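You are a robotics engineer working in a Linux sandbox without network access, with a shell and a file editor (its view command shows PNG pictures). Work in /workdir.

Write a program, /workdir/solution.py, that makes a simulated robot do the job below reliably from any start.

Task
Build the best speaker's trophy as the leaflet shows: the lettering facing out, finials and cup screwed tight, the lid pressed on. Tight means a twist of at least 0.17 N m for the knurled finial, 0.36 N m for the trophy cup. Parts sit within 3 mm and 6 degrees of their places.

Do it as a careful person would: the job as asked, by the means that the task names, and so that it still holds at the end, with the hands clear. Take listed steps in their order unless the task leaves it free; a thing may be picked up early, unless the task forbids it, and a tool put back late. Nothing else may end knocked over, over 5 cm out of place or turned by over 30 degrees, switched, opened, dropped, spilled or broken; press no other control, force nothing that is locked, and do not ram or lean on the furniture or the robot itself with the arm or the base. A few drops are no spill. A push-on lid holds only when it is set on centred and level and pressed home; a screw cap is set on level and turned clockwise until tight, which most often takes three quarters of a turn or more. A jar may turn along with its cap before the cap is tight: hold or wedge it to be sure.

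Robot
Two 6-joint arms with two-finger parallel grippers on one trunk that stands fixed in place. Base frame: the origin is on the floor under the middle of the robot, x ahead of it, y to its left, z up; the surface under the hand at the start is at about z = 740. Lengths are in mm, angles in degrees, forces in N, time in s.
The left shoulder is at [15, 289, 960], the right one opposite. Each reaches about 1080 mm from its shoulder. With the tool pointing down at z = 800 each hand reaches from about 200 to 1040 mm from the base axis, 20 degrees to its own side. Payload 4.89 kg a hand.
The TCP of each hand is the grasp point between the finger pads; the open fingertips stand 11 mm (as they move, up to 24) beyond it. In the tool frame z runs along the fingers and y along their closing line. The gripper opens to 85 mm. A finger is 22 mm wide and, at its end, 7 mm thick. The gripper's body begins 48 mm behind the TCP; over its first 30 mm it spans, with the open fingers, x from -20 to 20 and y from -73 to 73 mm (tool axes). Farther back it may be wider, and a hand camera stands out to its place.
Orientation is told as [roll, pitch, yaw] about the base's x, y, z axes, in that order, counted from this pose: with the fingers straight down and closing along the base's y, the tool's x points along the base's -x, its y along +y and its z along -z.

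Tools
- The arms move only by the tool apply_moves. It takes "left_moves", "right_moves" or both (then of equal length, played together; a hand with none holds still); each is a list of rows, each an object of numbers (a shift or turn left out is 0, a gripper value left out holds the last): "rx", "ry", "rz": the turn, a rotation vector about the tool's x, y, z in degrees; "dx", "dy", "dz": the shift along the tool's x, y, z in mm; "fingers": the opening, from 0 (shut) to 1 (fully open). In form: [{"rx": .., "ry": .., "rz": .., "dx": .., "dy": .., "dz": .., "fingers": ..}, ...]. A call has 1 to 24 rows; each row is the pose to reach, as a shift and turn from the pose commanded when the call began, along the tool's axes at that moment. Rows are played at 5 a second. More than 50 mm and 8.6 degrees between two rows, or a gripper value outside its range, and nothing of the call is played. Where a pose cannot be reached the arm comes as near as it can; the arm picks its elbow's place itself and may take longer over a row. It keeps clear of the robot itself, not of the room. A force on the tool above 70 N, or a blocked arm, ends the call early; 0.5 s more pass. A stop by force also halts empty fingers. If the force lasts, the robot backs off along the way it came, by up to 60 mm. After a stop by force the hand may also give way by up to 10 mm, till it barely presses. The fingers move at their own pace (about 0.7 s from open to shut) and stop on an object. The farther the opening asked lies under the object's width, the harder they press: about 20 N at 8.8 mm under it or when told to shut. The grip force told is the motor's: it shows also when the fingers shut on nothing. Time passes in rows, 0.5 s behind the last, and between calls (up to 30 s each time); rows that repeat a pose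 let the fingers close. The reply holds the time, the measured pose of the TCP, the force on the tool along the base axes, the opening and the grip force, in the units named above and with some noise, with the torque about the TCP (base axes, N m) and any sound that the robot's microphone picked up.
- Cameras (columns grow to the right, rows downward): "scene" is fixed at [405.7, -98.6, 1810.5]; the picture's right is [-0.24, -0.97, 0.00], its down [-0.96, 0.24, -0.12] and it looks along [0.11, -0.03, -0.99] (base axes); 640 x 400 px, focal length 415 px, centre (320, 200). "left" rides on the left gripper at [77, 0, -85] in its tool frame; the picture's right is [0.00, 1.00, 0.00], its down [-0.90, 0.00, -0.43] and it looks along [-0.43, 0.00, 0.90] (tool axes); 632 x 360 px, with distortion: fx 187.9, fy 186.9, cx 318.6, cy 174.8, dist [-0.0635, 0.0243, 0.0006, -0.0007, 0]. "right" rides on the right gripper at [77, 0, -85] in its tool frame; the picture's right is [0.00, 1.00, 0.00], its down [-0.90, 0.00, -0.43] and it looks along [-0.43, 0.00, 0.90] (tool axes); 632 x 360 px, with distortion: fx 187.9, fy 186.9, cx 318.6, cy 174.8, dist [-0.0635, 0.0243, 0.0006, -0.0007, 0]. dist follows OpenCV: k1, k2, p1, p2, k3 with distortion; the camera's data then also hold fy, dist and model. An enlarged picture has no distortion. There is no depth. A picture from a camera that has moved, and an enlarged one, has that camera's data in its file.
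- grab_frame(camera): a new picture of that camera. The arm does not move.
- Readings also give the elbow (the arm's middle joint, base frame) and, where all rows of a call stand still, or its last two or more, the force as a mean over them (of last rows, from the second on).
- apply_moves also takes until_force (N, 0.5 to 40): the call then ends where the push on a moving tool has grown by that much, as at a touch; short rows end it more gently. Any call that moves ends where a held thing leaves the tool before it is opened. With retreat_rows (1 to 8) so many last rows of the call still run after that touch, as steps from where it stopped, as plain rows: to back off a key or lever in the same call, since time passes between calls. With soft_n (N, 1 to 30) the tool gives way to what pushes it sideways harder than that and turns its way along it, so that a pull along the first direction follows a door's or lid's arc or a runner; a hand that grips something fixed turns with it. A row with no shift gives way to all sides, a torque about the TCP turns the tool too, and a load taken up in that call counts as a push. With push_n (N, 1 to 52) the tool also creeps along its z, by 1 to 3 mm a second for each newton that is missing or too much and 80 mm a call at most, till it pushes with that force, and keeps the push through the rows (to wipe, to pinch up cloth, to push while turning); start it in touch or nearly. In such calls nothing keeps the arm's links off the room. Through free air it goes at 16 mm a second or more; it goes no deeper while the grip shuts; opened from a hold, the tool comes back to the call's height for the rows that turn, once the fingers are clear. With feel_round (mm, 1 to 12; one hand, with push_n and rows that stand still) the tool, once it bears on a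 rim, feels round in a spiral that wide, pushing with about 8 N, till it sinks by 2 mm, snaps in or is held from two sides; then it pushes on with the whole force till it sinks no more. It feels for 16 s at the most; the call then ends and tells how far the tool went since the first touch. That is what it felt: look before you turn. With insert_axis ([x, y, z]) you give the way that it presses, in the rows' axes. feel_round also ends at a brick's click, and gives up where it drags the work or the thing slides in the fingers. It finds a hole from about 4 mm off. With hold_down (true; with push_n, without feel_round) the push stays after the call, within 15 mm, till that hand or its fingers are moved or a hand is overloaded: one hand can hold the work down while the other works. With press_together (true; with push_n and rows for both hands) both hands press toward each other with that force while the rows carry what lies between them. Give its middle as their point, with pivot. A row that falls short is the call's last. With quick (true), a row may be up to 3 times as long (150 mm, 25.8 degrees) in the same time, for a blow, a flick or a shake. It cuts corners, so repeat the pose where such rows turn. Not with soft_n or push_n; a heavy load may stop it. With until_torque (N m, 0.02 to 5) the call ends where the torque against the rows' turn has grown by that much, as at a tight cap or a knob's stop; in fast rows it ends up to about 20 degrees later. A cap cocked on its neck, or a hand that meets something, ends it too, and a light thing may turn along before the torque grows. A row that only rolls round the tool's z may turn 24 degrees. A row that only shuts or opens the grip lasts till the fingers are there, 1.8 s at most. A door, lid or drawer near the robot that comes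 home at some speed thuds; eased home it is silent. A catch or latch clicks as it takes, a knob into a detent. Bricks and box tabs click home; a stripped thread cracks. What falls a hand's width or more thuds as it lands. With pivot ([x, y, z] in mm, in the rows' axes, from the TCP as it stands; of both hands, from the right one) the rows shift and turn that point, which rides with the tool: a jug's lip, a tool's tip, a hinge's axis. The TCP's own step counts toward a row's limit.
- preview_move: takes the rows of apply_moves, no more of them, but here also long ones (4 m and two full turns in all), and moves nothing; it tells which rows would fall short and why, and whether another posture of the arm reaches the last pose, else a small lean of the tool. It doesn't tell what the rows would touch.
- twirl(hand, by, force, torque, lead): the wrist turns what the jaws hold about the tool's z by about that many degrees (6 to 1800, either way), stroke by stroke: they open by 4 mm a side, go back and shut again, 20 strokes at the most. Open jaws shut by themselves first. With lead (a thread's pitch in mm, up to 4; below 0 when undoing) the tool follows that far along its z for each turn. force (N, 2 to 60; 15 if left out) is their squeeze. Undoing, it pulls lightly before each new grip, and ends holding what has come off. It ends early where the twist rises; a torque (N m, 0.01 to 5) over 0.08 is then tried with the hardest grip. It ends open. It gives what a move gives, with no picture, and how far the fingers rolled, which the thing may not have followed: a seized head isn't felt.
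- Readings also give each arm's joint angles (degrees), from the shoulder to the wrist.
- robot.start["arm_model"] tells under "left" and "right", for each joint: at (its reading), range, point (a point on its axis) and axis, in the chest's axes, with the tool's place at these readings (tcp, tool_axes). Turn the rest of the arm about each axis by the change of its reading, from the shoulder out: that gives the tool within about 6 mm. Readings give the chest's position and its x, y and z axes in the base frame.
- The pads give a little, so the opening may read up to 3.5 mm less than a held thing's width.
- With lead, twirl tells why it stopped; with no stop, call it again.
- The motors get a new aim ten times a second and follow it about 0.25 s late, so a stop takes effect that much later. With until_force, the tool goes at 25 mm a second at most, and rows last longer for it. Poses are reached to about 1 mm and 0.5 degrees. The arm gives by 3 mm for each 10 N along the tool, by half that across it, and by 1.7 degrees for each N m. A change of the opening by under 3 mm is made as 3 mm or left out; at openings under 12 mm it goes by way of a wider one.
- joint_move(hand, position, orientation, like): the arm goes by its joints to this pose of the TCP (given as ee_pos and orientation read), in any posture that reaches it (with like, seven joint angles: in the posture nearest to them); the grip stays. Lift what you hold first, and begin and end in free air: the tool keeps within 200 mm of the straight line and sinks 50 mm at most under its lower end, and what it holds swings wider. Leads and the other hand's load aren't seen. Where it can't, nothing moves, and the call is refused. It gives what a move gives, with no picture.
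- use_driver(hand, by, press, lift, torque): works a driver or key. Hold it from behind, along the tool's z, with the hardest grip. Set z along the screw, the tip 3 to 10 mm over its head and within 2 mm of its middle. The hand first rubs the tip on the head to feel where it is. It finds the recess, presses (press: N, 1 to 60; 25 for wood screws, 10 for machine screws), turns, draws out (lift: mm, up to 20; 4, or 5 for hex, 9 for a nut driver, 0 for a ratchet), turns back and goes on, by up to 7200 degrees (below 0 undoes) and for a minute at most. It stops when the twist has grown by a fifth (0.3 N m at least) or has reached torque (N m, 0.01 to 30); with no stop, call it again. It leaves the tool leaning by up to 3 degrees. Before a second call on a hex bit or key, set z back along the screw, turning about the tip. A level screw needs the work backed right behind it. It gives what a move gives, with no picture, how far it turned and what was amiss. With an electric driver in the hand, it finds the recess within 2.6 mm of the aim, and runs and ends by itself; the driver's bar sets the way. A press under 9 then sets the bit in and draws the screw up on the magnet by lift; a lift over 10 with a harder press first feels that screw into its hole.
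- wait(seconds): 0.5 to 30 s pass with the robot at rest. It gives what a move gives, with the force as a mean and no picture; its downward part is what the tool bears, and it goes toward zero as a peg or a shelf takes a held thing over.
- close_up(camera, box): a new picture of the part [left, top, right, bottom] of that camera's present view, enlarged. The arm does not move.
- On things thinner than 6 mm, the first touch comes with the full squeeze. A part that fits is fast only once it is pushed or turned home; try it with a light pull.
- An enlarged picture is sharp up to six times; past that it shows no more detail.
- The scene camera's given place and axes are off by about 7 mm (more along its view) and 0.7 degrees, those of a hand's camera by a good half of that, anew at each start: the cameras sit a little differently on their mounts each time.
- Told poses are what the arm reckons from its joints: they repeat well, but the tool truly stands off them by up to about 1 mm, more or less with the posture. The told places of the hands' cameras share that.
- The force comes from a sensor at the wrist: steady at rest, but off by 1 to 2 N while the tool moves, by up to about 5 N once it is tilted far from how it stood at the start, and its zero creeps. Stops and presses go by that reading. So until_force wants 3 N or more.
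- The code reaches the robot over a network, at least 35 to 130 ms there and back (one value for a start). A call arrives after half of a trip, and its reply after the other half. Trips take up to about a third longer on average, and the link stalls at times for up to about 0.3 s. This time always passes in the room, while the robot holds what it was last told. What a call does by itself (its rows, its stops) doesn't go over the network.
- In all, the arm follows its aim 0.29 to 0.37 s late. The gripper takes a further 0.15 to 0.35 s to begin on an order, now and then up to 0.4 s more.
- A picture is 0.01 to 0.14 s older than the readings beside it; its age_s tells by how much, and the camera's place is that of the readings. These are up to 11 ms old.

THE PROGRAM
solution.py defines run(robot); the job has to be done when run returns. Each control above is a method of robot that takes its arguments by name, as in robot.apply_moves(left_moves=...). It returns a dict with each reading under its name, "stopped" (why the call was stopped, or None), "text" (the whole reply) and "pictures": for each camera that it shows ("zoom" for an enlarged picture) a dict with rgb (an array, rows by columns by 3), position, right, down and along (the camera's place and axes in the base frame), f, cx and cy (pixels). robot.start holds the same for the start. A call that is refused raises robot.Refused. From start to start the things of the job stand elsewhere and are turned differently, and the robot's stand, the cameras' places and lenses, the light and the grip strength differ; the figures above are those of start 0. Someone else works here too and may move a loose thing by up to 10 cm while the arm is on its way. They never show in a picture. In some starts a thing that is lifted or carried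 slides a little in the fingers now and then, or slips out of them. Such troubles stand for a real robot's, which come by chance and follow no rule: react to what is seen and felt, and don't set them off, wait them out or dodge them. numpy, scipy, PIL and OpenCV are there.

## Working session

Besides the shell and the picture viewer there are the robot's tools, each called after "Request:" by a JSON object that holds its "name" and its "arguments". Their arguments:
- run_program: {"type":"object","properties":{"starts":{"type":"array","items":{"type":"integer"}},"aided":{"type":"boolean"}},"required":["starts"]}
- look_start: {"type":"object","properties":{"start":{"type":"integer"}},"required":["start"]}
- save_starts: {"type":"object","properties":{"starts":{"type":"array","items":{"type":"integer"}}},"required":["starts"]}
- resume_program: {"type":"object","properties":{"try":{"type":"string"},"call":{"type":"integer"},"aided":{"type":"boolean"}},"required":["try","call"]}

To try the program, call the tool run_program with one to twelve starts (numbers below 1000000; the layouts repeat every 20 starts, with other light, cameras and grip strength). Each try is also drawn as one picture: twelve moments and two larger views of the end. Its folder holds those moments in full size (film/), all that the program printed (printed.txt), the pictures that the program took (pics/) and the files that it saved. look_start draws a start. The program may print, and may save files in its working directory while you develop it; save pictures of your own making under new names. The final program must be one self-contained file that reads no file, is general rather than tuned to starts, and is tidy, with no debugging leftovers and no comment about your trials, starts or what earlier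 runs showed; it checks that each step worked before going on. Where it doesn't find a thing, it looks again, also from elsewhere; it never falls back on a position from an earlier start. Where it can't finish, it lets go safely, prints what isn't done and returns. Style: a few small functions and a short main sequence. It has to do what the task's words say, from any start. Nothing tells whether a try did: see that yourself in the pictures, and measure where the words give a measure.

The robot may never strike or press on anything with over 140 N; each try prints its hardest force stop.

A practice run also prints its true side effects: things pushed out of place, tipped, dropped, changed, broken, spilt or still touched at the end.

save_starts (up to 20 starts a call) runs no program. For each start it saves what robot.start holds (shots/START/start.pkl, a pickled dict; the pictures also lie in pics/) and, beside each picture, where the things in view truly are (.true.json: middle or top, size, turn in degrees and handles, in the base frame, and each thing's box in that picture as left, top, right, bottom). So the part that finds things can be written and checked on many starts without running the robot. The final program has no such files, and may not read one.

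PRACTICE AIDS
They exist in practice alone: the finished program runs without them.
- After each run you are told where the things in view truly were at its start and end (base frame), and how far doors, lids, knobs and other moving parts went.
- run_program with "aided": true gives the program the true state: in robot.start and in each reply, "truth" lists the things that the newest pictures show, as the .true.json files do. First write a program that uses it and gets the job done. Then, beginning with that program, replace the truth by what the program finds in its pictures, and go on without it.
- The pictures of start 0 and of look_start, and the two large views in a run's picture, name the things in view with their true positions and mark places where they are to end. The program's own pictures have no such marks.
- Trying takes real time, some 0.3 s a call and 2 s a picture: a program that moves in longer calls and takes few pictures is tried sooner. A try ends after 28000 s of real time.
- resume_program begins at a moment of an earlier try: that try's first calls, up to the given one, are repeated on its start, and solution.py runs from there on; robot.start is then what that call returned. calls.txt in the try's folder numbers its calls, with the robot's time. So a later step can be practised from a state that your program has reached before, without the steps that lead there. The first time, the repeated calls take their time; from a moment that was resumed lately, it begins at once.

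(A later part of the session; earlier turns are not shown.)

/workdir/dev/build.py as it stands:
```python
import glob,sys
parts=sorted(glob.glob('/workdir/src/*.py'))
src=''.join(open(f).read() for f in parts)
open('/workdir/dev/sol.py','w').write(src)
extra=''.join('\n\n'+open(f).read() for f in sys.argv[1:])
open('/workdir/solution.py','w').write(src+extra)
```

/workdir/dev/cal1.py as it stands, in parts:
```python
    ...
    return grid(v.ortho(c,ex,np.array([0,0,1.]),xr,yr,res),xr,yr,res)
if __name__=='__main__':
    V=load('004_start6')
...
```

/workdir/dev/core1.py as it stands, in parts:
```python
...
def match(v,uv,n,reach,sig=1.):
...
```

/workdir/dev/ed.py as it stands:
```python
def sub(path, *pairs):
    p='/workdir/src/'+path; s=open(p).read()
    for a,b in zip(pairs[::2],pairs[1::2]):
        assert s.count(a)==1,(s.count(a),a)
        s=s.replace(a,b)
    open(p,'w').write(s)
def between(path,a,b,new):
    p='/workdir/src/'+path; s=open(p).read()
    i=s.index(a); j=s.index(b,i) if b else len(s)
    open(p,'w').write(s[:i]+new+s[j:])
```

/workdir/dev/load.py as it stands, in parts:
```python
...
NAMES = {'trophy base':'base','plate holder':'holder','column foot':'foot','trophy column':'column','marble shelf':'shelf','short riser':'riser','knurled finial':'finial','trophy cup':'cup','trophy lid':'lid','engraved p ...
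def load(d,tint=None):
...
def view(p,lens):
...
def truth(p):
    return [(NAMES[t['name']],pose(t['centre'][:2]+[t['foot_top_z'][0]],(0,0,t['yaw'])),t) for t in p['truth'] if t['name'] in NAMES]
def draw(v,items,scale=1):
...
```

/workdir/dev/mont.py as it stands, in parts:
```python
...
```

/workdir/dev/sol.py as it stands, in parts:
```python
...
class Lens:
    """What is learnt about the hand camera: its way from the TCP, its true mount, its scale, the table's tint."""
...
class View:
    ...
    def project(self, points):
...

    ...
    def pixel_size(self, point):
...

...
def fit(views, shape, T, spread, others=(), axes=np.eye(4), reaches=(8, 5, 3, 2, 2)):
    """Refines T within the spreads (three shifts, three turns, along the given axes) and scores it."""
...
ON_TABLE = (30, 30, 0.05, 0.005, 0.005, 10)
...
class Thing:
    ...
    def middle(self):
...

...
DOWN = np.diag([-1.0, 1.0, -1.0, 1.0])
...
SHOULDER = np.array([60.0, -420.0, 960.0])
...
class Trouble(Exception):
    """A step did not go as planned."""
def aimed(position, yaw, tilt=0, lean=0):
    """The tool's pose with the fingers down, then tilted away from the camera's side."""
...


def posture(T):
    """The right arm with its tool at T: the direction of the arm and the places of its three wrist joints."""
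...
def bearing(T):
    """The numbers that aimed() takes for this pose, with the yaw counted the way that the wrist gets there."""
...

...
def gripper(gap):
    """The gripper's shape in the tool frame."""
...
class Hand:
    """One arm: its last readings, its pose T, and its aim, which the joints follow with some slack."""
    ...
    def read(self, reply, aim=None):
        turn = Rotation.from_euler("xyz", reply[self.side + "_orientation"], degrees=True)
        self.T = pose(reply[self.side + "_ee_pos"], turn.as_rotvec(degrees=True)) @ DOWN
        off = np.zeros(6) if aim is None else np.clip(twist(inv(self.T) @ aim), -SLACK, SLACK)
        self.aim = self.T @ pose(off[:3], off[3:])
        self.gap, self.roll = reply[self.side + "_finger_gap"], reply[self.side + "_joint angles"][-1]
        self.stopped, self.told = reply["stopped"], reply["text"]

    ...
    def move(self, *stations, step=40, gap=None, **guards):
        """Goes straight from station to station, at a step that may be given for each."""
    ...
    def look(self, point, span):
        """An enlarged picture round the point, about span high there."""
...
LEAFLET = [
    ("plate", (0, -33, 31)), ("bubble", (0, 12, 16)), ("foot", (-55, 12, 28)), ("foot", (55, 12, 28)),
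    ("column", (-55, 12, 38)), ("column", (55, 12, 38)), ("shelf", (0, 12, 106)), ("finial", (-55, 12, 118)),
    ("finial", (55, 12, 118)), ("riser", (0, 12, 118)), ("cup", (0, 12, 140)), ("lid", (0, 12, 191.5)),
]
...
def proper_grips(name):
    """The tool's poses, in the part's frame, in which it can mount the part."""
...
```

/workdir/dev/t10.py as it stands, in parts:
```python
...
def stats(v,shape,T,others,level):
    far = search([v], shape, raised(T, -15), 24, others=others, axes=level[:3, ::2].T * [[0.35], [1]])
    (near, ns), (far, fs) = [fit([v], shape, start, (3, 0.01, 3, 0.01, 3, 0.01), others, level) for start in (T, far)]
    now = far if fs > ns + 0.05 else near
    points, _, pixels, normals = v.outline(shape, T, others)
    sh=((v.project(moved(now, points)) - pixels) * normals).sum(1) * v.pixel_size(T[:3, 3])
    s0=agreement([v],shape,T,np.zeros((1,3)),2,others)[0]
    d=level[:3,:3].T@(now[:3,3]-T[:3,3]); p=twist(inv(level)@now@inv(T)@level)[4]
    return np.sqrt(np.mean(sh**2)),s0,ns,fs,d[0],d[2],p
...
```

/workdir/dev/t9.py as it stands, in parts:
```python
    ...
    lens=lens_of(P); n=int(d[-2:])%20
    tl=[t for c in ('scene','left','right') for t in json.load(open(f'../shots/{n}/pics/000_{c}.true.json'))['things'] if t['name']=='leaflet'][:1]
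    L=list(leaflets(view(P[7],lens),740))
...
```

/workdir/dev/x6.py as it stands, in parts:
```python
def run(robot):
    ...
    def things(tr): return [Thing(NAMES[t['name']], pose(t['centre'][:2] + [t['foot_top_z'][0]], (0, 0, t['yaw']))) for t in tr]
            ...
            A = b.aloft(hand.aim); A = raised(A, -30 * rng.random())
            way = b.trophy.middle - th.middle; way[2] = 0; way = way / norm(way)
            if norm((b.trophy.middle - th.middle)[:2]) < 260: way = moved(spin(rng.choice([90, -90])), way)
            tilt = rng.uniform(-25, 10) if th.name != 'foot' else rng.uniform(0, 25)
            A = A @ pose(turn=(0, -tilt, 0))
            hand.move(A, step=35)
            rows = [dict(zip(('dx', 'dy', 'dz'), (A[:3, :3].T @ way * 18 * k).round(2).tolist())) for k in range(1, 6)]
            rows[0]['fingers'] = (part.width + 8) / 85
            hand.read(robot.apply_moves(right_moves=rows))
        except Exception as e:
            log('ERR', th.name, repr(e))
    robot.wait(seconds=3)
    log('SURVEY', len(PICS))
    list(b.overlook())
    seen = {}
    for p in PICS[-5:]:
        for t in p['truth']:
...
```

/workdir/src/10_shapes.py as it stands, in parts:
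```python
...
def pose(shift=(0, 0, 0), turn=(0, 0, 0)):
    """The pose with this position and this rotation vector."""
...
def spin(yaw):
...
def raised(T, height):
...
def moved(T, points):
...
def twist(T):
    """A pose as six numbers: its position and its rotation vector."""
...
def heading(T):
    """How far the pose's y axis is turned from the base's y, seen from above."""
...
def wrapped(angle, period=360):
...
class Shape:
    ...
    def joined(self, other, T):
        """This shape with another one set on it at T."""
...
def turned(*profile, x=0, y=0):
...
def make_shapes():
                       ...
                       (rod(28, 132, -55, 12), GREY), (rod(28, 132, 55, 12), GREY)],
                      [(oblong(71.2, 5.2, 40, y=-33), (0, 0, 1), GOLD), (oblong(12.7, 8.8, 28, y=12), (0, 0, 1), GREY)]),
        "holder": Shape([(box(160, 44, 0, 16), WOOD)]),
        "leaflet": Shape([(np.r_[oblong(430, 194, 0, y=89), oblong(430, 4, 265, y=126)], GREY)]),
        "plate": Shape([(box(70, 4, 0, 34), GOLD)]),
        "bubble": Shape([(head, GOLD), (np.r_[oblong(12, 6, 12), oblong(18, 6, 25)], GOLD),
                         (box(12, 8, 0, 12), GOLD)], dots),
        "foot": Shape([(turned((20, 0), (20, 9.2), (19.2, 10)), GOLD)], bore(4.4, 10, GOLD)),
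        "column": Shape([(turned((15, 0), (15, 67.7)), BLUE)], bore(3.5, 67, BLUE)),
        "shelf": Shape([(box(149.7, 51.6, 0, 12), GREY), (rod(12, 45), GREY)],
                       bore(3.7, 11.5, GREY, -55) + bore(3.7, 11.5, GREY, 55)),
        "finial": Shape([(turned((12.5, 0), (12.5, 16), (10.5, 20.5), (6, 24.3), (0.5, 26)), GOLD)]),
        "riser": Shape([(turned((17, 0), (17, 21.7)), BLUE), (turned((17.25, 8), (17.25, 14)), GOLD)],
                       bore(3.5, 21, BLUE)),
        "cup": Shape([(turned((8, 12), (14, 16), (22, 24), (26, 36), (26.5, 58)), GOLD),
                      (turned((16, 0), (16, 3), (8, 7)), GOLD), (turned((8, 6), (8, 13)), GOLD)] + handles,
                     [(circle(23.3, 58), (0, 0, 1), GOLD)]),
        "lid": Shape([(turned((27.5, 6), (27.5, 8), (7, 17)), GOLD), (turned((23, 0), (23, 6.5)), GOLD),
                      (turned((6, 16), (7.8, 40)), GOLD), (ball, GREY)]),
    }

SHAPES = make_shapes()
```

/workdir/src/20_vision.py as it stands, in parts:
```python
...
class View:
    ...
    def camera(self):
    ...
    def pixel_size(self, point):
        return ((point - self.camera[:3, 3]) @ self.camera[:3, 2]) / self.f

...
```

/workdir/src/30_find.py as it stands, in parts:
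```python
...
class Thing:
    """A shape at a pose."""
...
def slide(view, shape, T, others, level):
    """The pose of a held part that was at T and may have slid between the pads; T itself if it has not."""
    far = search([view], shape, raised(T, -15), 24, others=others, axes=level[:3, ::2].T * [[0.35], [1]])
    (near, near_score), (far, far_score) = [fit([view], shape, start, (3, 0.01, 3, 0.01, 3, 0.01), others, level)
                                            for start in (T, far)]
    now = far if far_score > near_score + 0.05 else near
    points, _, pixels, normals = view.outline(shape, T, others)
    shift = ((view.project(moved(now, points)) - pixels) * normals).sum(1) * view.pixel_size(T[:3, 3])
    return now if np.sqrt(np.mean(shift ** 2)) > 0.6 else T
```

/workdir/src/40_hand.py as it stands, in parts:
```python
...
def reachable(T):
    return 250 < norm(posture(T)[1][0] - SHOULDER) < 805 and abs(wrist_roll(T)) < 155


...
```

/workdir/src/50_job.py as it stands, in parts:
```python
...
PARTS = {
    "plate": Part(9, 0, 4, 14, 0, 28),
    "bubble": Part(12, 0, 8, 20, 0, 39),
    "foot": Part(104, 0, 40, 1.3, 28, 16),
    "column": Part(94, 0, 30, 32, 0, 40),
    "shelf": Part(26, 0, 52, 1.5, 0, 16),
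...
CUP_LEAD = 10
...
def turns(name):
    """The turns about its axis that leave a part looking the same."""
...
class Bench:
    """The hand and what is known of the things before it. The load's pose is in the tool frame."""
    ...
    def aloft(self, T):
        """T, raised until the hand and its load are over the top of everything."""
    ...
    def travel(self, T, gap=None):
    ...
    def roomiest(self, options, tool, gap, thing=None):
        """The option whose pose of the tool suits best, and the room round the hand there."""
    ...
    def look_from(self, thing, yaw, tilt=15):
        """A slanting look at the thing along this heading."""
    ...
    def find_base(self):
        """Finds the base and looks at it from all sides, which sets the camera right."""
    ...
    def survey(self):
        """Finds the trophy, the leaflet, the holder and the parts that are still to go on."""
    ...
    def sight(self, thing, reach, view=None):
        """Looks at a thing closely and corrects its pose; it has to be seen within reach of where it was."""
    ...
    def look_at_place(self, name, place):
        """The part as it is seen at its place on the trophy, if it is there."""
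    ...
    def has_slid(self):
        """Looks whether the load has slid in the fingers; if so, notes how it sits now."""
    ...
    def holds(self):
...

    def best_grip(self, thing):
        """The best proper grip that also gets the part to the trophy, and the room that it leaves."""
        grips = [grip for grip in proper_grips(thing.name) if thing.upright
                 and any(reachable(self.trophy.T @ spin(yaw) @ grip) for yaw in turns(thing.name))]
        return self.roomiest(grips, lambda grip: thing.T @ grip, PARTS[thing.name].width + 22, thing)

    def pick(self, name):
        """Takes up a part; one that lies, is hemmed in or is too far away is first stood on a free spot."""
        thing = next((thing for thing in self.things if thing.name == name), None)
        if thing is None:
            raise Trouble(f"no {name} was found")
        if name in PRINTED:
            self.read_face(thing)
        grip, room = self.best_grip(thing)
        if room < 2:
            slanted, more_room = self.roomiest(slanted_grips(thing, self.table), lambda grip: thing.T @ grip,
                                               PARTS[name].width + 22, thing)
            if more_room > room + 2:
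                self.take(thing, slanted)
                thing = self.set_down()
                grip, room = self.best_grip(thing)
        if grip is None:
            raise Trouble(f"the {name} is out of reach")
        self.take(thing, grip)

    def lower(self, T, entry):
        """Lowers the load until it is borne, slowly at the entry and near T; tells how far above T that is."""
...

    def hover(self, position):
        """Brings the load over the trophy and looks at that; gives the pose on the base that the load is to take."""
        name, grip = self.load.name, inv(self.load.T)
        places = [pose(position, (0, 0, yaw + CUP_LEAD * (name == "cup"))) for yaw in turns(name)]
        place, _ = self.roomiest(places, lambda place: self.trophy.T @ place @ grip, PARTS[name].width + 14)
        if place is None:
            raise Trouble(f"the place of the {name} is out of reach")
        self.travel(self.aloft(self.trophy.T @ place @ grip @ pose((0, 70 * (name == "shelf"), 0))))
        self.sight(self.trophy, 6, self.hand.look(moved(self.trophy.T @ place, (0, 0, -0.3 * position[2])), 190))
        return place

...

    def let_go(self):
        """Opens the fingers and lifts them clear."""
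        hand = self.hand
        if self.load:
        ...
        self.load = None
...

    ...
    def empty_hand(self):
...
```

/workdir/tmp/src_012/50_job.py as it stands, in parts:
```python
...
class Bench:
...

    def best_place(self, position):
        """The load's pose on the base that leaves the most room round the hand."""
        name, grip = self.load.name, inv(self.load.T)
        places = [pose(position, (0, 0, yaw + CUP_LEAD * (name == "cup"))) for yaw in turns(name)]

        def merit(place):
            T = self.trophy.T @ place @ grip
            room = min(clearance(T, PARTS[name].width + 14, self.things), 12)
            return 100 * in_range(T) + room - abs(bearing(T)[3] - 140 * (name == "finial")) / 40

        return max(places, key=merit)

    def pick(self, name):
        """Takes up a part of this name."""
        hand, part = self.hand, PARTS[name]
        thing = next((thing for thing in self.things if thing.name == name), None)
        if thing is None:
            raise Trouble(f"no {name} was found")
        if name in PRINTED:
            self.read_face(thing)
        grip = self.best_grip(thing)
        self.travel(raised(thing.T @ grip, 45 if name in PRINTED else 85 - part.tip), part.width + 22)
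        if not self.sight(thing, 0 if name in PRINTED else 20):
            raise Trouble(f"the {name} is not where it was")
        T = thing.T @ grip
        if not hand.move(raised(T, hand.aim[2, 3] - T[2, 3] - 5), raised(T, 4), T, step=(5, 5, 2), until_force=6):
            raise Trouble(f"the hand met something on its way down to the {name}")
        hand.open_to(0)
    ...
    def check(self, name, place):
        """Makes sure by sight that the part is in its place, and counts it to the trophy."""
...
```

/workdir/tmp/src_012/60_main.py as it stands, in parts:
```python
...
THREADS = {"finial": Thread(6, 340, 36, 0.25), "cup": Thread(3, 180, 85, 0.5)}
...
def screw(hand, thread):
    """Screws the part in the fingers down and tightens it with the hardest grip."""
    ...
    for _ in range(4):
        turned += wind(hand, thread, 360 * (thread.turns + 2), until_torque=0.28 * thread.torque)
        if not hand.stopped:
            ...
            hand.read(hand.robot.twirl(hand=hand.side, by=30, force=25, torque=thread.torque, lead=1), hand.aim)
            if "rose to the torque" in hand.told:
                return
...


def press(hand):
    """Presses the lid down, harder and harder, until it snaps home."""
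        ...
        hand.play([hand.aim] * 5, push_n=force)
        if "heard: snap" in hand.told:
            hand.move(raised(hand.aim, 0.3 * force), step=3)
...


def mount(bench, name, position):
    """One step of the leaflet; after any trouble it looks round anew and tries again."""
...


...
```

View /workdir/tmp/m.jpg

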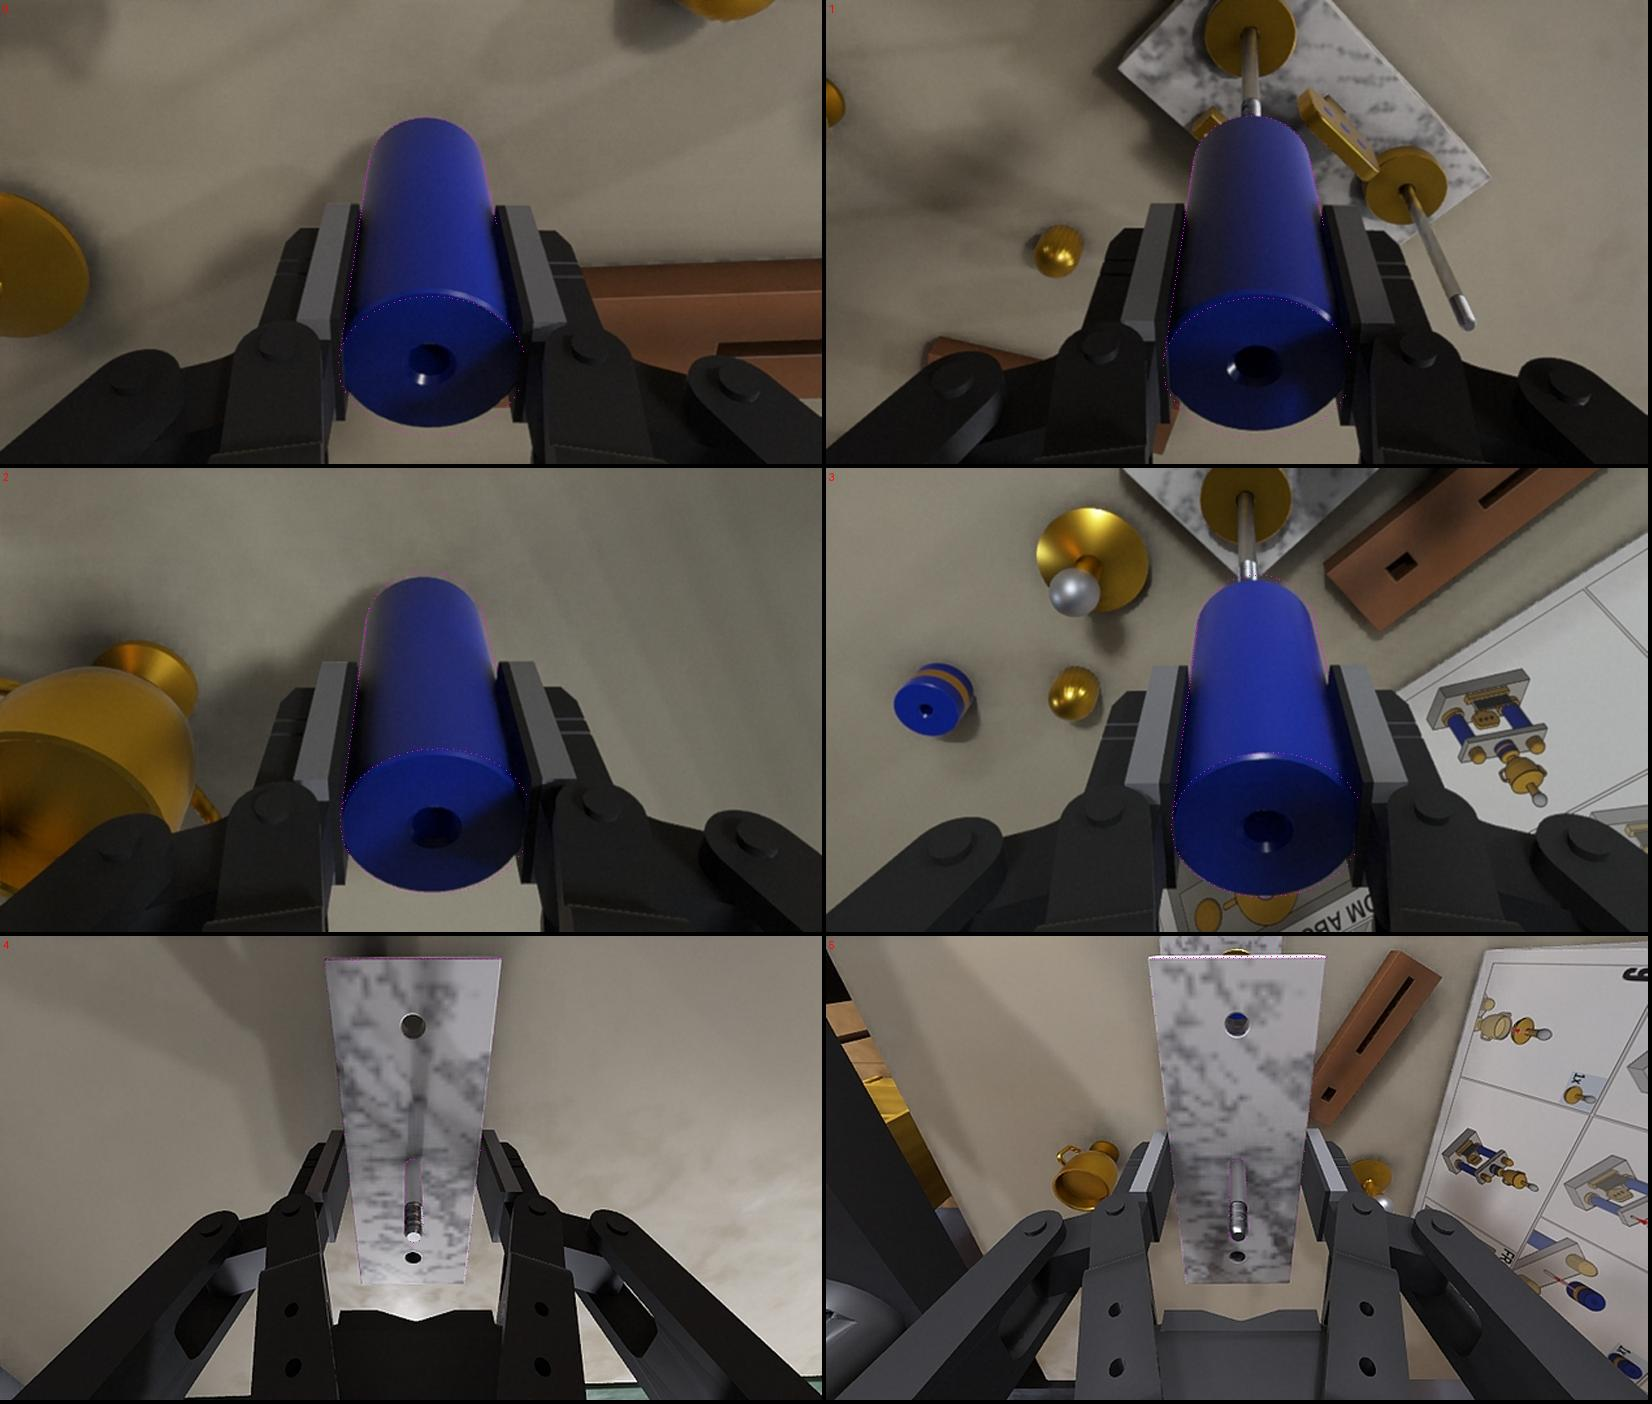

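```bash
cd /workdir/dev && export OMP_NUM_THREADS=1 && python - <<'E'
from ed import *
sub('10_shapes.py','turned((15, 0), (15, 67.7))','turned((14.2, 0), (15, 0.8), (15, 67.2), (14.2, 68))',
'turned((17, 0), (17, 21.7))','turned((16.2, 0), (17, 0.8), (17, 21.2), (16.2, 22))')
sub('20_vision.py','return ((point - self.camera[:3, 3]) @ self.camera[:3, 2]) / self.f','return (point - self.camera[:3, 3]) @ self.camera[:3, 2] / self.f')
E
python build.py; sed -i 's/v.pixel_size(T\[:3, 3\])/v.pixel_size(moved(T,points))/' t10.py
cat > t10b.py <<'E'
import pickle,numpy as np
np.set_printoptions(precision=2,suppress=True,linewidth=200)
o=pickle.load(open('../tmp/slide32.pkl','rb'))+pickle.load(open('../tmp/slide38.pkl','rb'))
for n in 'plate bubble foot column shelf finial riser cup lid'.split():
    a=np.array([r[3] for r in o if r[2]==n]); print(n,len(a),'rms pct',np.percentile(a[:,0],[50,80,95,100]),'s0',np.percentile(a[:,1],[0,50]),'gain',np.percentile(a[:,2]-a[:,1],[50,95]),'mean',a[:,4:].mean(0),'sd',a[:,4:].std(0))
for r in o[::2]:
    if r[3][0]>0.55: print(r[0],r[1],r[2],np.array(r[3]),r[4].round(0),r[5])
E
(python t10.py ../runs/012_start3[2-7] & python t10.py ../runs/012_start3[89] ../runs/012_start4*; wait) 2>&1 | tail; python t10b.py
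```

```text
plate 12 rms pct [0.12 0.15 0.21 0.21] s0 [0.71 0.78] gain [0.03 0.09] mean [ 0.15 -0.84  0.35] sd [0.24 0.5  0.4 ]
bubble 22 rms pct [0.2  0.26 0.31 0.33] s0 [0.77 0.89] gain [0.02 0.09] mean [ 1.05 -1.65  0.02] sd [0.51 0.84 0.68]
foot 82 rms pct [0.2  0.29 0.38 0.43] s0 [0.75 0.83] gain [0.03 0.1 ] mean [ 0.22 -1.29 -0.18] sd [0.17 0.65 1.32]
column 68 rms pct [0.27 0.47 0.57 0.7 ] s0 [0.58 0.79] gain [0.02 0.1 ] mean [ 0.67 -0.95  0.41] sd [0.88 1.04 0.99]
shelf 22 rms pct [0.33 0.56 1.06 1.1 ] s0 [0.42 0.84] gain [0.02 0.34] mean [ 0.15 -0.29 -0.36] sd [0.5  1.5  0.69]
finial 30 rms pct [0.16 0.36 0.46 0.5 ] s0 [0.58 0.74] gain [0.04 0.19] mean [ 1.01 -1.27  0.06] sd [0.57 0.54 0.8 ]
riser 14 rms pct [0.14 0.19 0.27 0.27] s0 [0.61 0.62] gain [0.   0.05] mean [ 0.13 -0.17 -0.12] sd [0.5  0.91 0.27]
cup 14 rms pct [0.15 0.26 0.27 0.28] s0 [0.6 0.7] gain [0.01 0.03] mean [ 0.43 -0.49 -0.07] sd [0.26 0.4  0.27]
lid 10 rms pct [0.19 0.22 0.3  0.31] s0 [0.71 0.75] gain [0.01 0.04] mean [ 0.44 -0.75 -0.28] sd [0.09 0.43 0.22]
32 54 column [ 0.57  0.92  0.94  0.94 -1.82  0.07  1.96] [1. 0. 0.] 0
32 68 shelf [ 0.56  0.86  0.88  0.88 -0.61  0.12 -1.06] [ 0. -0.  0.] 0
36 64 shelf [ 1.1   0.46  0.81  0.66  1.29 -4.59 -0.48] [ 0.  1. -4.] 0
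39 71 column [ 0.63  0.61  0.75  0.77  2.02 -2.31 -0.4 ] [ 0. -0. -0.] 1
39 75 column [ 0.55  0.72  0.8   0.84  1.74 -1.46 -0.99] [ 0. -1. -0.] 1
40 73 shelf [ 0.83  0.84  0.86  0.84 -0.12  1.94  0.02] [ 0. -1.  2.] 0
```

```bash
cd /workdir/dev && export OMP_NUM_THREADS=1 && cat > t12.py <<'E'
"""trophy sightings at the hover, against the calibrated pose, in the tool's level axes"""
from load import *
import re
for d in sys.argv[1:]:
    P=load(d); lens=Lens(); lens.__dict__=pickle.load(open(d+'/lens2.pkl','rb')); V=[view(p,lens) for p in P[1:7]]
    t=[t for t in truth(P[0]) if t[0]=='base'][0][1]
    B=fit(V,SHAPES['base'],t,(3,3,2,.005,.005,3))[0]; shape=SHAPES['base']; k=-1; row=''
    for l in open(d+'/log.txt'):
        if l.startswith('====='):
            if k>=0: shape=shape.joined(SHAPES[LEAFLET[k][0]],pose(LEAFLET[k][1]))
            k+=1; row+=' |'+LEAFLET[k][0][:3]; c=0
            if k>2: break
        m=re.match(r'  # (\d+) sight trophy',l)
        if m and c<2:
            c+=1; p=P[int(m[1])]; name=LEAFLET[k][0]
            others=[(gripper(round(p['gap']))[0],p['T']),(SHAPES[name],p['T']@inv(proper_grips(name)[0]))]
            T,s=fit([view(p,lens)],shape,B,ON_TABLE,others)
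            e=spin(heading(p['T']))[:3,:3].T@(moved(T,LEAFLET[k][1])-moved(B,LEAFLET[k][1]))
            row+=' %4.1f,%4.1f/%.1f'%(e[0],e[1],wrapped(heading(T)-heading(B)))
    print(d[-2:],row)
E
python t12.py ../runs/012_start*
```

```text
32  |pla |bub -0.1, 0.0/-0.0 -0.1, 0.3/0.0 |foo  0.1, 0.2/0.0  0.1, 0.2/0.1 |foo
33  |pla |bub -0.2, 0.0/-0.0  0.1, 0.8/-0.0 |foo  0.2, 0.2/0.1  0.3, 0.2/0.1 |foo
34  |pla |bub  0.0, 0.1/-0.0 -0.2,-0.2/0.1 |foo -0.0,-0.1/-0.0  0.1, 0.1/-0.1 |foo
35  |pla |bub  0.3,-0.5/0.0  0.5,-0.3/0.2 |foo  0.3,-0.1/-0.0  0.5,-0.3/-0.1 |foo
36  |pla |bub -1.3, 2.3/0.9 -1.4, 2.1/0.9 |foo -3.0, 1.5/1.0 -3.0, 1.8/1.0 |foo
37  |pla |bub -0.3,-0.3/0.0 -0.5,-0.2/0.0 |foo  0.3,-0.0/0.0  0.1,-0.1/0.0 |foo
38  |pla
39  |pla |bub -0.0,-0.2/0.0  0.4, 0.1/0.0 |foo -0.1, 0.2/-0.2  0.1, 0.5/-0.2 |foo
40  |pla |bub -0.0,-0.4/0.0  0.5,-0.5/0.0 |foo  0.1,-0.0/-0.0  0.0, 0.3/-0.1 |foo
41  |pla |bub -0.0,-0.1/-0.0  0.1, 0.1/0.1 |foo  0.3, 0.2/0.2  0.5, 0.3/0.1 |foo
42  |pla |bub -0.5, 0.1/-0.1 -0.6, 0.2/0.0 |foo -0.2, 0.3/-0.2 -0.2, 0.3/-0.2 |foo
43  |pla |bub -0.7,-0.3/0.1 -0.1,-0.4/0.2 |foo  1.3, 1.6/-0.2  1.5, 1.8/-0.2 |foo
```

```bash
cd /workdir/dev && python - <<'E'
from ed import *
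sub('30_find.py','''    shift = ((view.project(moved(now, points)) - pixels) * normals).sum(1) * view.pixel_size(T[:3, 3])
    return now if np.sqrt(np.mean(shift ** 2)) > 0.6 else T
''','''    shift = ((view.project(moved(now, points)) - pixels) * normals).sum(1) * view.pixel_size(moved(T, points))
    return now if np.sqrt(np.mean(shift ** 2)) > 0.7 else T
''')
between('50_job.py','    def hover(self','    def let_go','''    def best_place(self, position):
        """The load's pose on the base that leaves the most room round the hand."""
        name, grip = self.load.name, inv(self.load.T)
        places = [pose(position, (0, 0, yaw + CUP_LEAD * (name == "cup"))) for yaw in turns(name)]
        place, _ = self.roomiest(places, lambda place: self.trophy.T @ place @ grip, PARTS[name].width + 14)
        if place is None:
            raise Trouble(f"the place of the {name} is out of reach")
        return place

    def put(self, place):
        """Lowers the load into its place; where it catches, it tries again a little to either side."""
        hand, name, part = self.hand, self.load.name, PARTS[self.load.name]
        entry, seat = part.entry - part.proud, raised(place, part.proud)
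        for aside in (0, 1.2, -1.2, 2.4, -2.4):
            self.travel(self.aloft(self.trophy.T @ seat @ inv(self.load.T) @ pose((0, 70 * (name == "shelf"), 0))))
            self.sight(self.trophy, 6, hand.look(moved(self.trophy.T, place[:3, 3] * (0.5, 0, 0.7)), 190))
            if self.has_slid() and len(self.tried) < 4:
                raise Trouble(f"the {name} slid in the fingers")
            T = self.trophy.T @ seat @ inv(self.load.T) @ pose((aside, 0, 0))
            self.travel(self.aloft(T))
            hand.move(raised(T, entry + 10), step=12)
            if self.lower(T, entry) < 2.5:
                return
            hand.move(raised(hand.aim, T[2, 3] + entry + 10 - hand.aim[2, 3]), step=5)
        raise Trouble(f"the {name} did not go into its place")

''')
between('60_main.py','def mount(',None,'''def check(bench, name, place):
    """Makes sure by sight that the part sits in its place, and counts it to the trophy."""
    thing = bench.look_at_place(name, place)
    if not PARTS[name].proud:
        if thing is None:
            raise Trouble(f"the {name} is not seen in its place")
        off = twist(inv(bench.trophy.T @ place) @ thing.T)
        if norm(off[:3]) > 3 or norm(off[3:5]) > 5:
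            raise Trouble(f"the {name} sits askew")
    bench.trophy.shape = bench.trophy.shape.joined(SHAPES[name], place)


def recover(bench, name, place):
    """Empties the hand and looks round anew, also for a part that was left on the trophy."""
    left_behind = place is not None and not bench.holds()
    bench.empty_hand()
    bench.survey()
    thing = bench.look_at_place(name, raised(place, PARTS[name].proud)) if left_behind else None
    if thing:
        bench.things.insert(0, thing)


def mount(bench, name, position):
    """One step of the leaflet; after any trouble it starts the step anew."""
    bench.tried = []
    for _ in range(7):
        place = None
        try:
            bench.pick(name)
            place = bench.best_place(position)
            bench.put(place)
            if name in THREADS:
                screw(bench.hand, THREADS[name])
            if name == "lid":
                press(bench.hand)
            bench.let_go()
            check(bench, name, place @ spin(-CUP_LEAD * (name == "cup")))
            return
        except (Trouble, bench.hand.robot.Refused) as trouble:
            print(f"Trying the {name} again: {trouble}.")
            recover(bench, name, place)
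    raise Trouble(f"the {name} could not be mounted")


def run(robot):
    bench = Bench(Hand(robot, "right"))
    try:
        Hand(robot, "left").move(aimed((380, 470, 1100), 0))
        bench.find_base()
        bench.survey()
        while bench.todo:
            mount(bench, *bench.todo[0])
            bench.todo.pop(0)
        print("The trophy is built.")
    except Exception as trouble:
        print(f"Stopped: {trouble}. Not done: {', '.join(name for name, _ in bench.todo)}.")
        bench.empty_hand()
    bench.hand.move(raised(bench.aloft(bench.hand.aim), 30))
''')
E
cat > dry.py <<'E'
import json,sol
from load import *
class Fake:
    class Refused(Exception): pass
    def __init__(s):
        s.T={'right':aimed((559,-377,1066),0),'left':aimed((550,110,1053),0)}; s.gap=85; s.yaw=0; s.t=0; s.width=0; s.turned=0; s.low=0; s.start=s.reply(); s.maxroll=0; s.stretch=0; s.leaf=99
    def reply(s,stopped=None,text=''):
        r=dict(stopped=stopped,text=text)
        for k,T in s.T.items():
            j1=posture(T)[0]
            r.update({k+'_ee_pos':T[:3,3],k+'_orientation':Rotation.from_matrix((T@DOWN)[:3,:3]).as_euler('xyz',degrees=True),k+'_finger_gap':s.gap,k+'_joint angles':[j1,0,j1-s.yaw] if k=='right' else [0,0,0]})
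        return r
    def apply_moves(s,**k):
        side='right' if 'right_moves' in k else 'left'; T0=last=s.T[side]; assert len(k[side+'_moves'])<=24
        for r in k[side+'_moves']:
            T=T0@pose([r[a] for a in('dx','dy','dz')],[r[a] for a in('rx','ry','rz')]); d=twist(inv(last)@T)
            assert norm(d[:3])<50 and (norm(d[3:])<8.6 or norm(d[:5])<0.05 and abs(d[5])<=24),d
            if side=='right':
                dy=wrapped(heading(T)-heading(last)); s.yaw+=dy
                s.stretch=max(s.stretch,norm(posture(T)[1][0]-SHOULDER))
                if b.leaflet and T[0,3]>600:
                    pl=SHAPES['leaflet'].planes[0]; pts=moved(inv(b.leaflet[0].T)@T,gripper(50)[1].points)
                    s.leaf=min(s.leaf,(pts@pl[:,:3].T+pl[:,3]).max(1).min())
                if 'fingers' in r: s.gap=max(r['fingers']*85,s.width)
                if 'until_torque' in k:
                    s.turned-=dy
                    if s.turned>s.need: s.T[side]=T; s.turned=0; return s.reply('torque')
            last=s.T[side]=T; s.t+=.2; s.maxroll=max(s.maxroll,abs(s.reply()['right_joint angles'][-1]))
        s.t+=.8
        return s.reply(text='heard: snap')
    def twirl(s,**k): return s.reply(text='rose to the torque')
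def layout(n):
    th={}; lf=[]
    for c in ('scene','left','right'):
        for t in json.load(open(f'../shots/{n}/pics/000_{c}.true.json'))['things']:
            if t['name'] in NAMES: th[t['name'],tuple(t['centre'])]=Thing(NAMES[t['name']],pose(t['centre'][:2]+[t['foot_top_z'][0]],(0,0,t['yaw'])))
            elif t['name']=='leaflet': lf=[Thing('leaflet',pose(t['centre'][:2]+[740],(0,0,t['yaw']))@pose((0,-89,0)))]
    return list(th.values()),lf
Bench.sight=lambda *a:True; Bench.has_slid=lambda *a:False; Hand.look=lambda *a:None
def rf(s,th): s.look_from(th,wrapped(heading(th.T)+90,180))
Bench.read_face=rf
sol.fit=lambda v,shape,T,*a,**k:(T,1)
ro=Bench.roomiest
def r(s,*a):
    o=ro(s,*a); global row; who=sys._getframe(1).f_code.co_name
    row+={'best_grip':' ','best_place':'/','pick':'~','set_down':'_'}[who]+('%s'%a[3].name[:3] if who=='best_grip' else '')+'%.0f'%o[1]
    if who=='pick' and o[0] is not None: row+='(%.0f)'%bearing(a[3].T@o[0])[4]
    return o
Bench.roomiest=r
if __name__=='__main__':
  for n in map(int,sys.argv[1:]):
    R=Fake(); b=Bench(Hand(R,'right')); b.things,b.leaflet=layout(n); b.trophy=[t for t in b.things if t.name=='base'][0]; row=''; t0=time.time()
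    for name,pos in LEAFLET:
        if not any(t.name==name for t in b.things): row+=' MISSING '+name; continue
        R.width=PARTS[name].width; R.need=2149 if name=='finial' else 1079
        mount(b,name,pos)
    print(n,row.replace('15','*'),'t%.0f j%.0f d%.0f leaf%.0f cpu%.0f'%(R.t,R.maxroll,R.stretch,R.leaf,time.time()-t0),flush=True)
E
python build.py; export OMP_NUM_THREADS=1; (python dry.py $(seq 0 9) > ../tmp/a.txt 2>&1 & python dry.py $(seq 10 19) > ../tmp/b.txt 2>&1; wait); cat ../tmp/a.txt ../tmp/b.txt | cut -c1-260 | tail -50
```

```text
  File "/workdir/dev/sol.py", line 1049, in mount
    recover(bench, name, place)
    ~~~~~~~^^^^^^^^^^^^^^^^^^^^
  File "/workdir/dev/sol.py", line 1025, in recover
    bench.survey()
    ~~~~~~~~~~~~^^
  File "/workdir/dev/sol.py", line 772, in survey
    views = list(self.overlook())
  File "/workdir/dev/sol.py", line 741, in overlook
    yield self.hand.picture(box)
          ~~~~~~~~~~~~~~~~~^^^^^
  File "/workdir/dev/sol.py", line 615, in picture
    reply = self.robot.close_up(camera=self.side, box=[int(side) for side in box])
            ^^^^^^^^^^^^^^^^^^^
AttributeError: 'Fake' object has no attribute 'close_up'
10  pla2/7 bub9/8 foo*/3 foo*/3 col*/10 col*/11 she*/* fin*/5 fin*/5 ris14/5 cup*/* lid*/12 t564 j171 d783 leaf71 cpu36
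11  pla2/7 bub9/8 foo*/3 foo*/3 col*/10 col*/11 she*/* fin*/5 fin*/5 ris*/5 cup8/* lid*/12 t551 j171 d782 leaf18 cpu35
12  pla2/7 bub9/8 foo*/3 foo*/3 col*/10 col*/11 she*/* fin*/5 fin*/5 ris*/5 cup*/* lid*/12 t569 j171 d766 leaf45 cpu28
13  pla2/7 bub9/8 foo13/3 foo*/4 col*/10 col*/11 she*/* fin*/5 fin-4~*(*)_* fin*/5 ris*/5 cup*/* lid*/12 t601 j171 d760 leaf37 cpu31
14  pla2/7 bub9/8 foo*/3 foo*/3 col*/10 col*/11 she11/* fin*/5 fin*/5 ris*/5 cup*/* lid*/12 t571 j171 d759 leaf22 cpu23
Trying the riser again: the riser is out of reach.
Traceback (most recent call last):
  File "/workdir/dev/sol.py", line 1037, in mount
    bench.pick(name)
    ~~~~~~~~~~^^^^^^
  File "/workdir/dev/sol.py", line 888, in pick
    raise Trouble(f"the {name} is out of reach")
sol.Trouble: the riser is out of reach

During handling of the above exception, another exception occurred:

Traceback (most recent call last):
  File "/workdir/dev/dry.py", line 56, in <module>
    mount(b,name,pos)
    ~~~~~^^^^^^^^^^^^
  File "/workdir/dev/sol.py", line 1049, in mount
    recover(bench, name, place)
    ~~~~~~~^^^^^^^^^^^^^^^^^^^^
  File "/workdir/dev/sol.py", line 1025, in recover
    bench.survey()
    ~~~~~~~~~~~~^^
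  File "/workdir/dev/sol.py", line 772, in survey
    views = list(self.overlook())
  File "/workdir/dev/sol.py", line 741, in overlook
    yield self.hand.picture(box)
          ~~~~~~~~~~~~~~~~~^^^^^
  File "/workdir/dev/sol.py", line 615, in picture
    reply = self.robot.close_up(camera=self.side, box=[int(side) for side in box])
            ^^^^^^^^^^^^^^^^^^^
AttributeError: 'Fake' object has no attribute 'close_up'
```

```bash
cd /workdir/dev && grep -v -E '^\s|Traceback|^$|During' ../tmp/a.txt | cut -c1-200; export OMP_NUM_THREADS=1; python - <<'E'
from dry import *
for n in range(20):
    th,_=layout(n)
    print(n,[(t.name,t.middle[:2].round(),round(norm(t.middle[:2]-SHOULDER[:2]))) for t in th if norm(t.middle[:2]-SHOULDER[:2])>820 or norm(t.middle[:2]-SHOULDER[:2])<420])
E
```

```text
0  pla2/7 bub9/8 foo*/3 foo*/3 col*/10 col*/11 she*/* fin*/5 fin*/5 ris*/5 cup*/* lid*/12 t567 j171 d743 leaf99 cpu34
1  pla2/7 bub9/8 foo*/4 foo*/4 col*/10 col*/11 she10/* fin*/5 fin*/5 ris*/5 cup*/* lid*/12 t574 j171 d761 leaf20 cpu34
Trying the finial again: the finial is out of reach.
sol.Trouble: the finial is out of reach
AttributeError: 'Fake' object has no attribute 'close_up'
0 [('shelf', array([721.,  67.]), 821)]
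1 [('column', array([ 430., -229.]), 416), ('shelf', array([722.,  74.]), 826), ('cup', array([ 356., -151.]), 400)]
2 [('finial', array([ 354., -227.]), 352)]
3 [('foot', array([625., 180.]), 824), ('finial', array([ 404., -307.]), 362), ('lid', array([ 334., -269.]), 313)]
4 [('finial', array([ 445., -325.]), 397)]
5 [('foot', array([ 470., -340.]), 418), ('riser', array([ 414., -421.]), 354), ('finial', array([ 328., -388.]), 270)]
6 [('foot', array([ 446., -285.]), 409), ('shelf', array([725., 199.]), 909), ('finial', array([ 309., -227.]), 315)]
7 [('column', array([ 409., -305.]), 367), ('finial', array([ 458., -417.]), 398)]
8 [('lid', array([ 387., -366.]), 331)]
9 [('shelf', array([646., 159.]), 824), ('finial', array([ 437., -298.]), 396), ('cup', array([ 467., -368.]), 410)]
10 [('column', array([619., 225.]), 854)]
11 [('column', array([728., 109.]), 852), ('finial', array([ 429., -309.]), 385), ('lid', array([ 393., -235.]), 381)]
12 [('shelf', array([645., 190.]), 845), ('finial', array([ 444., -301.]), 402), ('cup', array([ 393., -219.]), 389)]
13 [('shelf', array([702.,  97.]), 824)]
14 [('column', array([601., 207.]), 828), ('cup', array([ 424., -343.]), 372)]
15 [('shelf', array([697., 114.]), 831), ('riser', array([ 366., -349.]), 314), ('finial', array([ 439., -320.]), 392)]
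16 [('shelf', array([744., 128.]), 876)]
17 [('shelf', array([802., 123.]), 919)]
18 [('shelf', array([643., 216.]), 863), ('finial', array([ 319., -344.]), 270)]
19 [('shelf', array([643., 222.]), 867), ('riser', array([ 288., -276.]), 270)]
```

```bash
cd /workdir/dev && python - <<'E'
import pickle
d=pickle.load(open('../shots/0/start.pkl','rb')); m=d['arm_model']['right']
print(m if not isinstance(m,dict) else {k:v for k,v in m.items()})
E
grep -E "^t[0-9.]+ \w+ +(31|32|28|29)[0-9]\.[0-9] " ../runs/014_start58/log.txt ../runs/014_start59/log.txt ../runs/014_start65/log.txt| cut -c1-200 | head -20
```

```text
{'at': [-10.56, -0.26, 0.0, 101.6, 101.45, 90.14, -10.51], 'range': [[-170.0, 170.0], [-95.0, 112.0], [0.0, 0.0], [2.0, 164.0], [-66.0, 273.0], [-170.0, 170.0], [-175.0, 175.0]], 'point': [[60.0, -420.0, 0.0], [85.3, -284.3, 0.0], [85.3, -284.3, 0.0], [59.4, -412.8, 425.0], [437.2, -483.2, 347.9], [460.5, -358.3, 347.9], [559.0, -376.9, 248.0]], 'axis': [[0.0, 0.0, 1.0], [0.1832, 0.9831, 0.0], [0.0, 0.0, 0.0], [0.1832, 0.9831, 0.0], [-0.1832, -0.9831, 0.0], [-0.9831, 0.1832, -0.0018], [0.0013, -0.0028, -1.0]], 'slides': [False, False, False, False, False, False, False], 'tcp': [559.1, -377.3, 106.0], 'tool_axes': [[-1.0, 0.0008, -0.0013], [0.0008, 1.0, -0.0028], [0.0013, -0.0028, -1.0]]}
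../runs/014_start58/log.txt:t78.8 move 319.9 -344.5 807.0 -3.1 0.1 0.2 g47.2/0 F 0.3 0.0 -0.1 Q 0.02 0.04 -0.02 j-11 
../runs/014_start58/log.txt:t80.7 move 319.8 -343.5 779.8 -3.1 0.1 0.2 g47.2/0 F 0.2 -0.2 0.3 Q 0.03 0.03 -0.02 j-10 
../runs/014_start58/log.txt:t82.4 open_ 319.8 -343.5 779.7 -3.1 0.1 0.2 g22.4/37 F 0.2 -0.2 0.2 Q 0.02 0.03 -0.02 j-10 
../runs/014_start58/log.txt:t84.3 move 319.7 -344.8 917.0 -2.6 -23.0 0.3 g22.4/37 F 0.3 0.5 -0.8 Q -0.05 0.03 -0.03 j-8 
../runs/014_start65/log.txt:t79.6 move 327.7 -388.7 807.6 5.3 -0.1 0.0 g46.8/0 F -0.7 0.5 0.0 Q -0.08 -0.11 0.02 j-28 
../runs/014_start65/log.txt:t81.3 move 327.6 -388.1 784.0 5.3 -0.2 0.0 g46.8/0 F -0.9 0.4 0.0 Q -0.06 -0.13 0.01 j-28 
../runs/014_start65/log.txt:t83.5 open_ 327.9 -388.2 789.2 5.3 -0.1 0.1 g0.0/21 F -3.4 3.9 17.2 Q 0.04 0.08 -0.02 j-28 
../runs/014_start65/log.txt:t84.9 move 328.2 -388.6 864.2 4.8 -1.8 -0.1 g0.0/24 F -1.0 0.8 -0.4 Q -0.13 -0.13 -0.01 j-27 !! stopped in row 3 the held thing left the tool
```

```bash
cd /workdir/dev && python - <<'E'
from ed import *
sub('40_hand.py','return 250 < norm','return 170 < norm')
sub('50_job.py','if room < 2:','if room < 1:')
E
python build.py; export OMP_NUM_THREADS=1; (python dry.py $(seq 2 9) > ../tmp/a.txt 2>&1 & python dry.py 13 $(seq 15 19) > ../tmp/b.txt 2>&1; wait); cat ../tmp/a.txt ../tmp/b.txt | grep -v -E '^\s|Traceback|^$|During' | cut -c1-260 | tail -50
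```

```text
2  pla2/7 bub9/8 foo*/2 foo*/3 col*/10 col*/11 she*/* fin*/5 fin*/5 ris*/5 cup*/* lid*/12 t581 j171 d676 leaf67 cpu26
3  pla2/7 bub9/8 foo*/3 foo*/4 col*/10 col*/11 she*/* fin*/5 fin*/5 ris7/5 cup*/* lid*/12 t580 j171 d798 leaf51 cpu25
4  pla2/7 bub9/8 foo12/4 foo*/2 col*/10 col*/11 she*/* fin*/5 fin*/5 ris*/5 cup*/* lid*/12 t581 j171 d766 leaf42 cpu25
Trying the finial again: the finial is out of reach.
sol.Trouble: the finial is out of reach
AttributeError: 'Fake' object has no attribute 'close_up'
13  pla2/7 bub9/8 foo13/3 foo*/4 col*/10 col*/11 she*/* fin*/5 fin-4~*(*)_* fin*/5 ris*/5 cup*/* lid*/12 t601 j171 d760 leaf37 cpu35
15  pla2/7 bub9/8 foo*/3 foo*/3 col*/10 col*/11 she*/* fin*/5 fin*/5 ris*/5 cup*/* lid*/12 t560 j171 d752 leaf22 cpu24
16  pla2/7 bub6/8 foo*/3 foo*/3 col*/10 col*/11 she*/* fin*/5 fin*/5 ris*/5 cup*/* lid9/12 t557 j171 d796 leaf28 cpu29
17  pla2/7 bub9/8 foo10/3 foo*/3 col*/10 col*/11 she-inf~*(*)_* she*/* fin*/5 fin*/5 ris*/5 cup*/* lid*/12 t581 j171 d787 leaf32 cpu28
Trying the finial again: the finial is out of reach.
sol.Trouble: the finial is out of reach
AttributeError: 'Fake' object has no attribute 'close_up'
```

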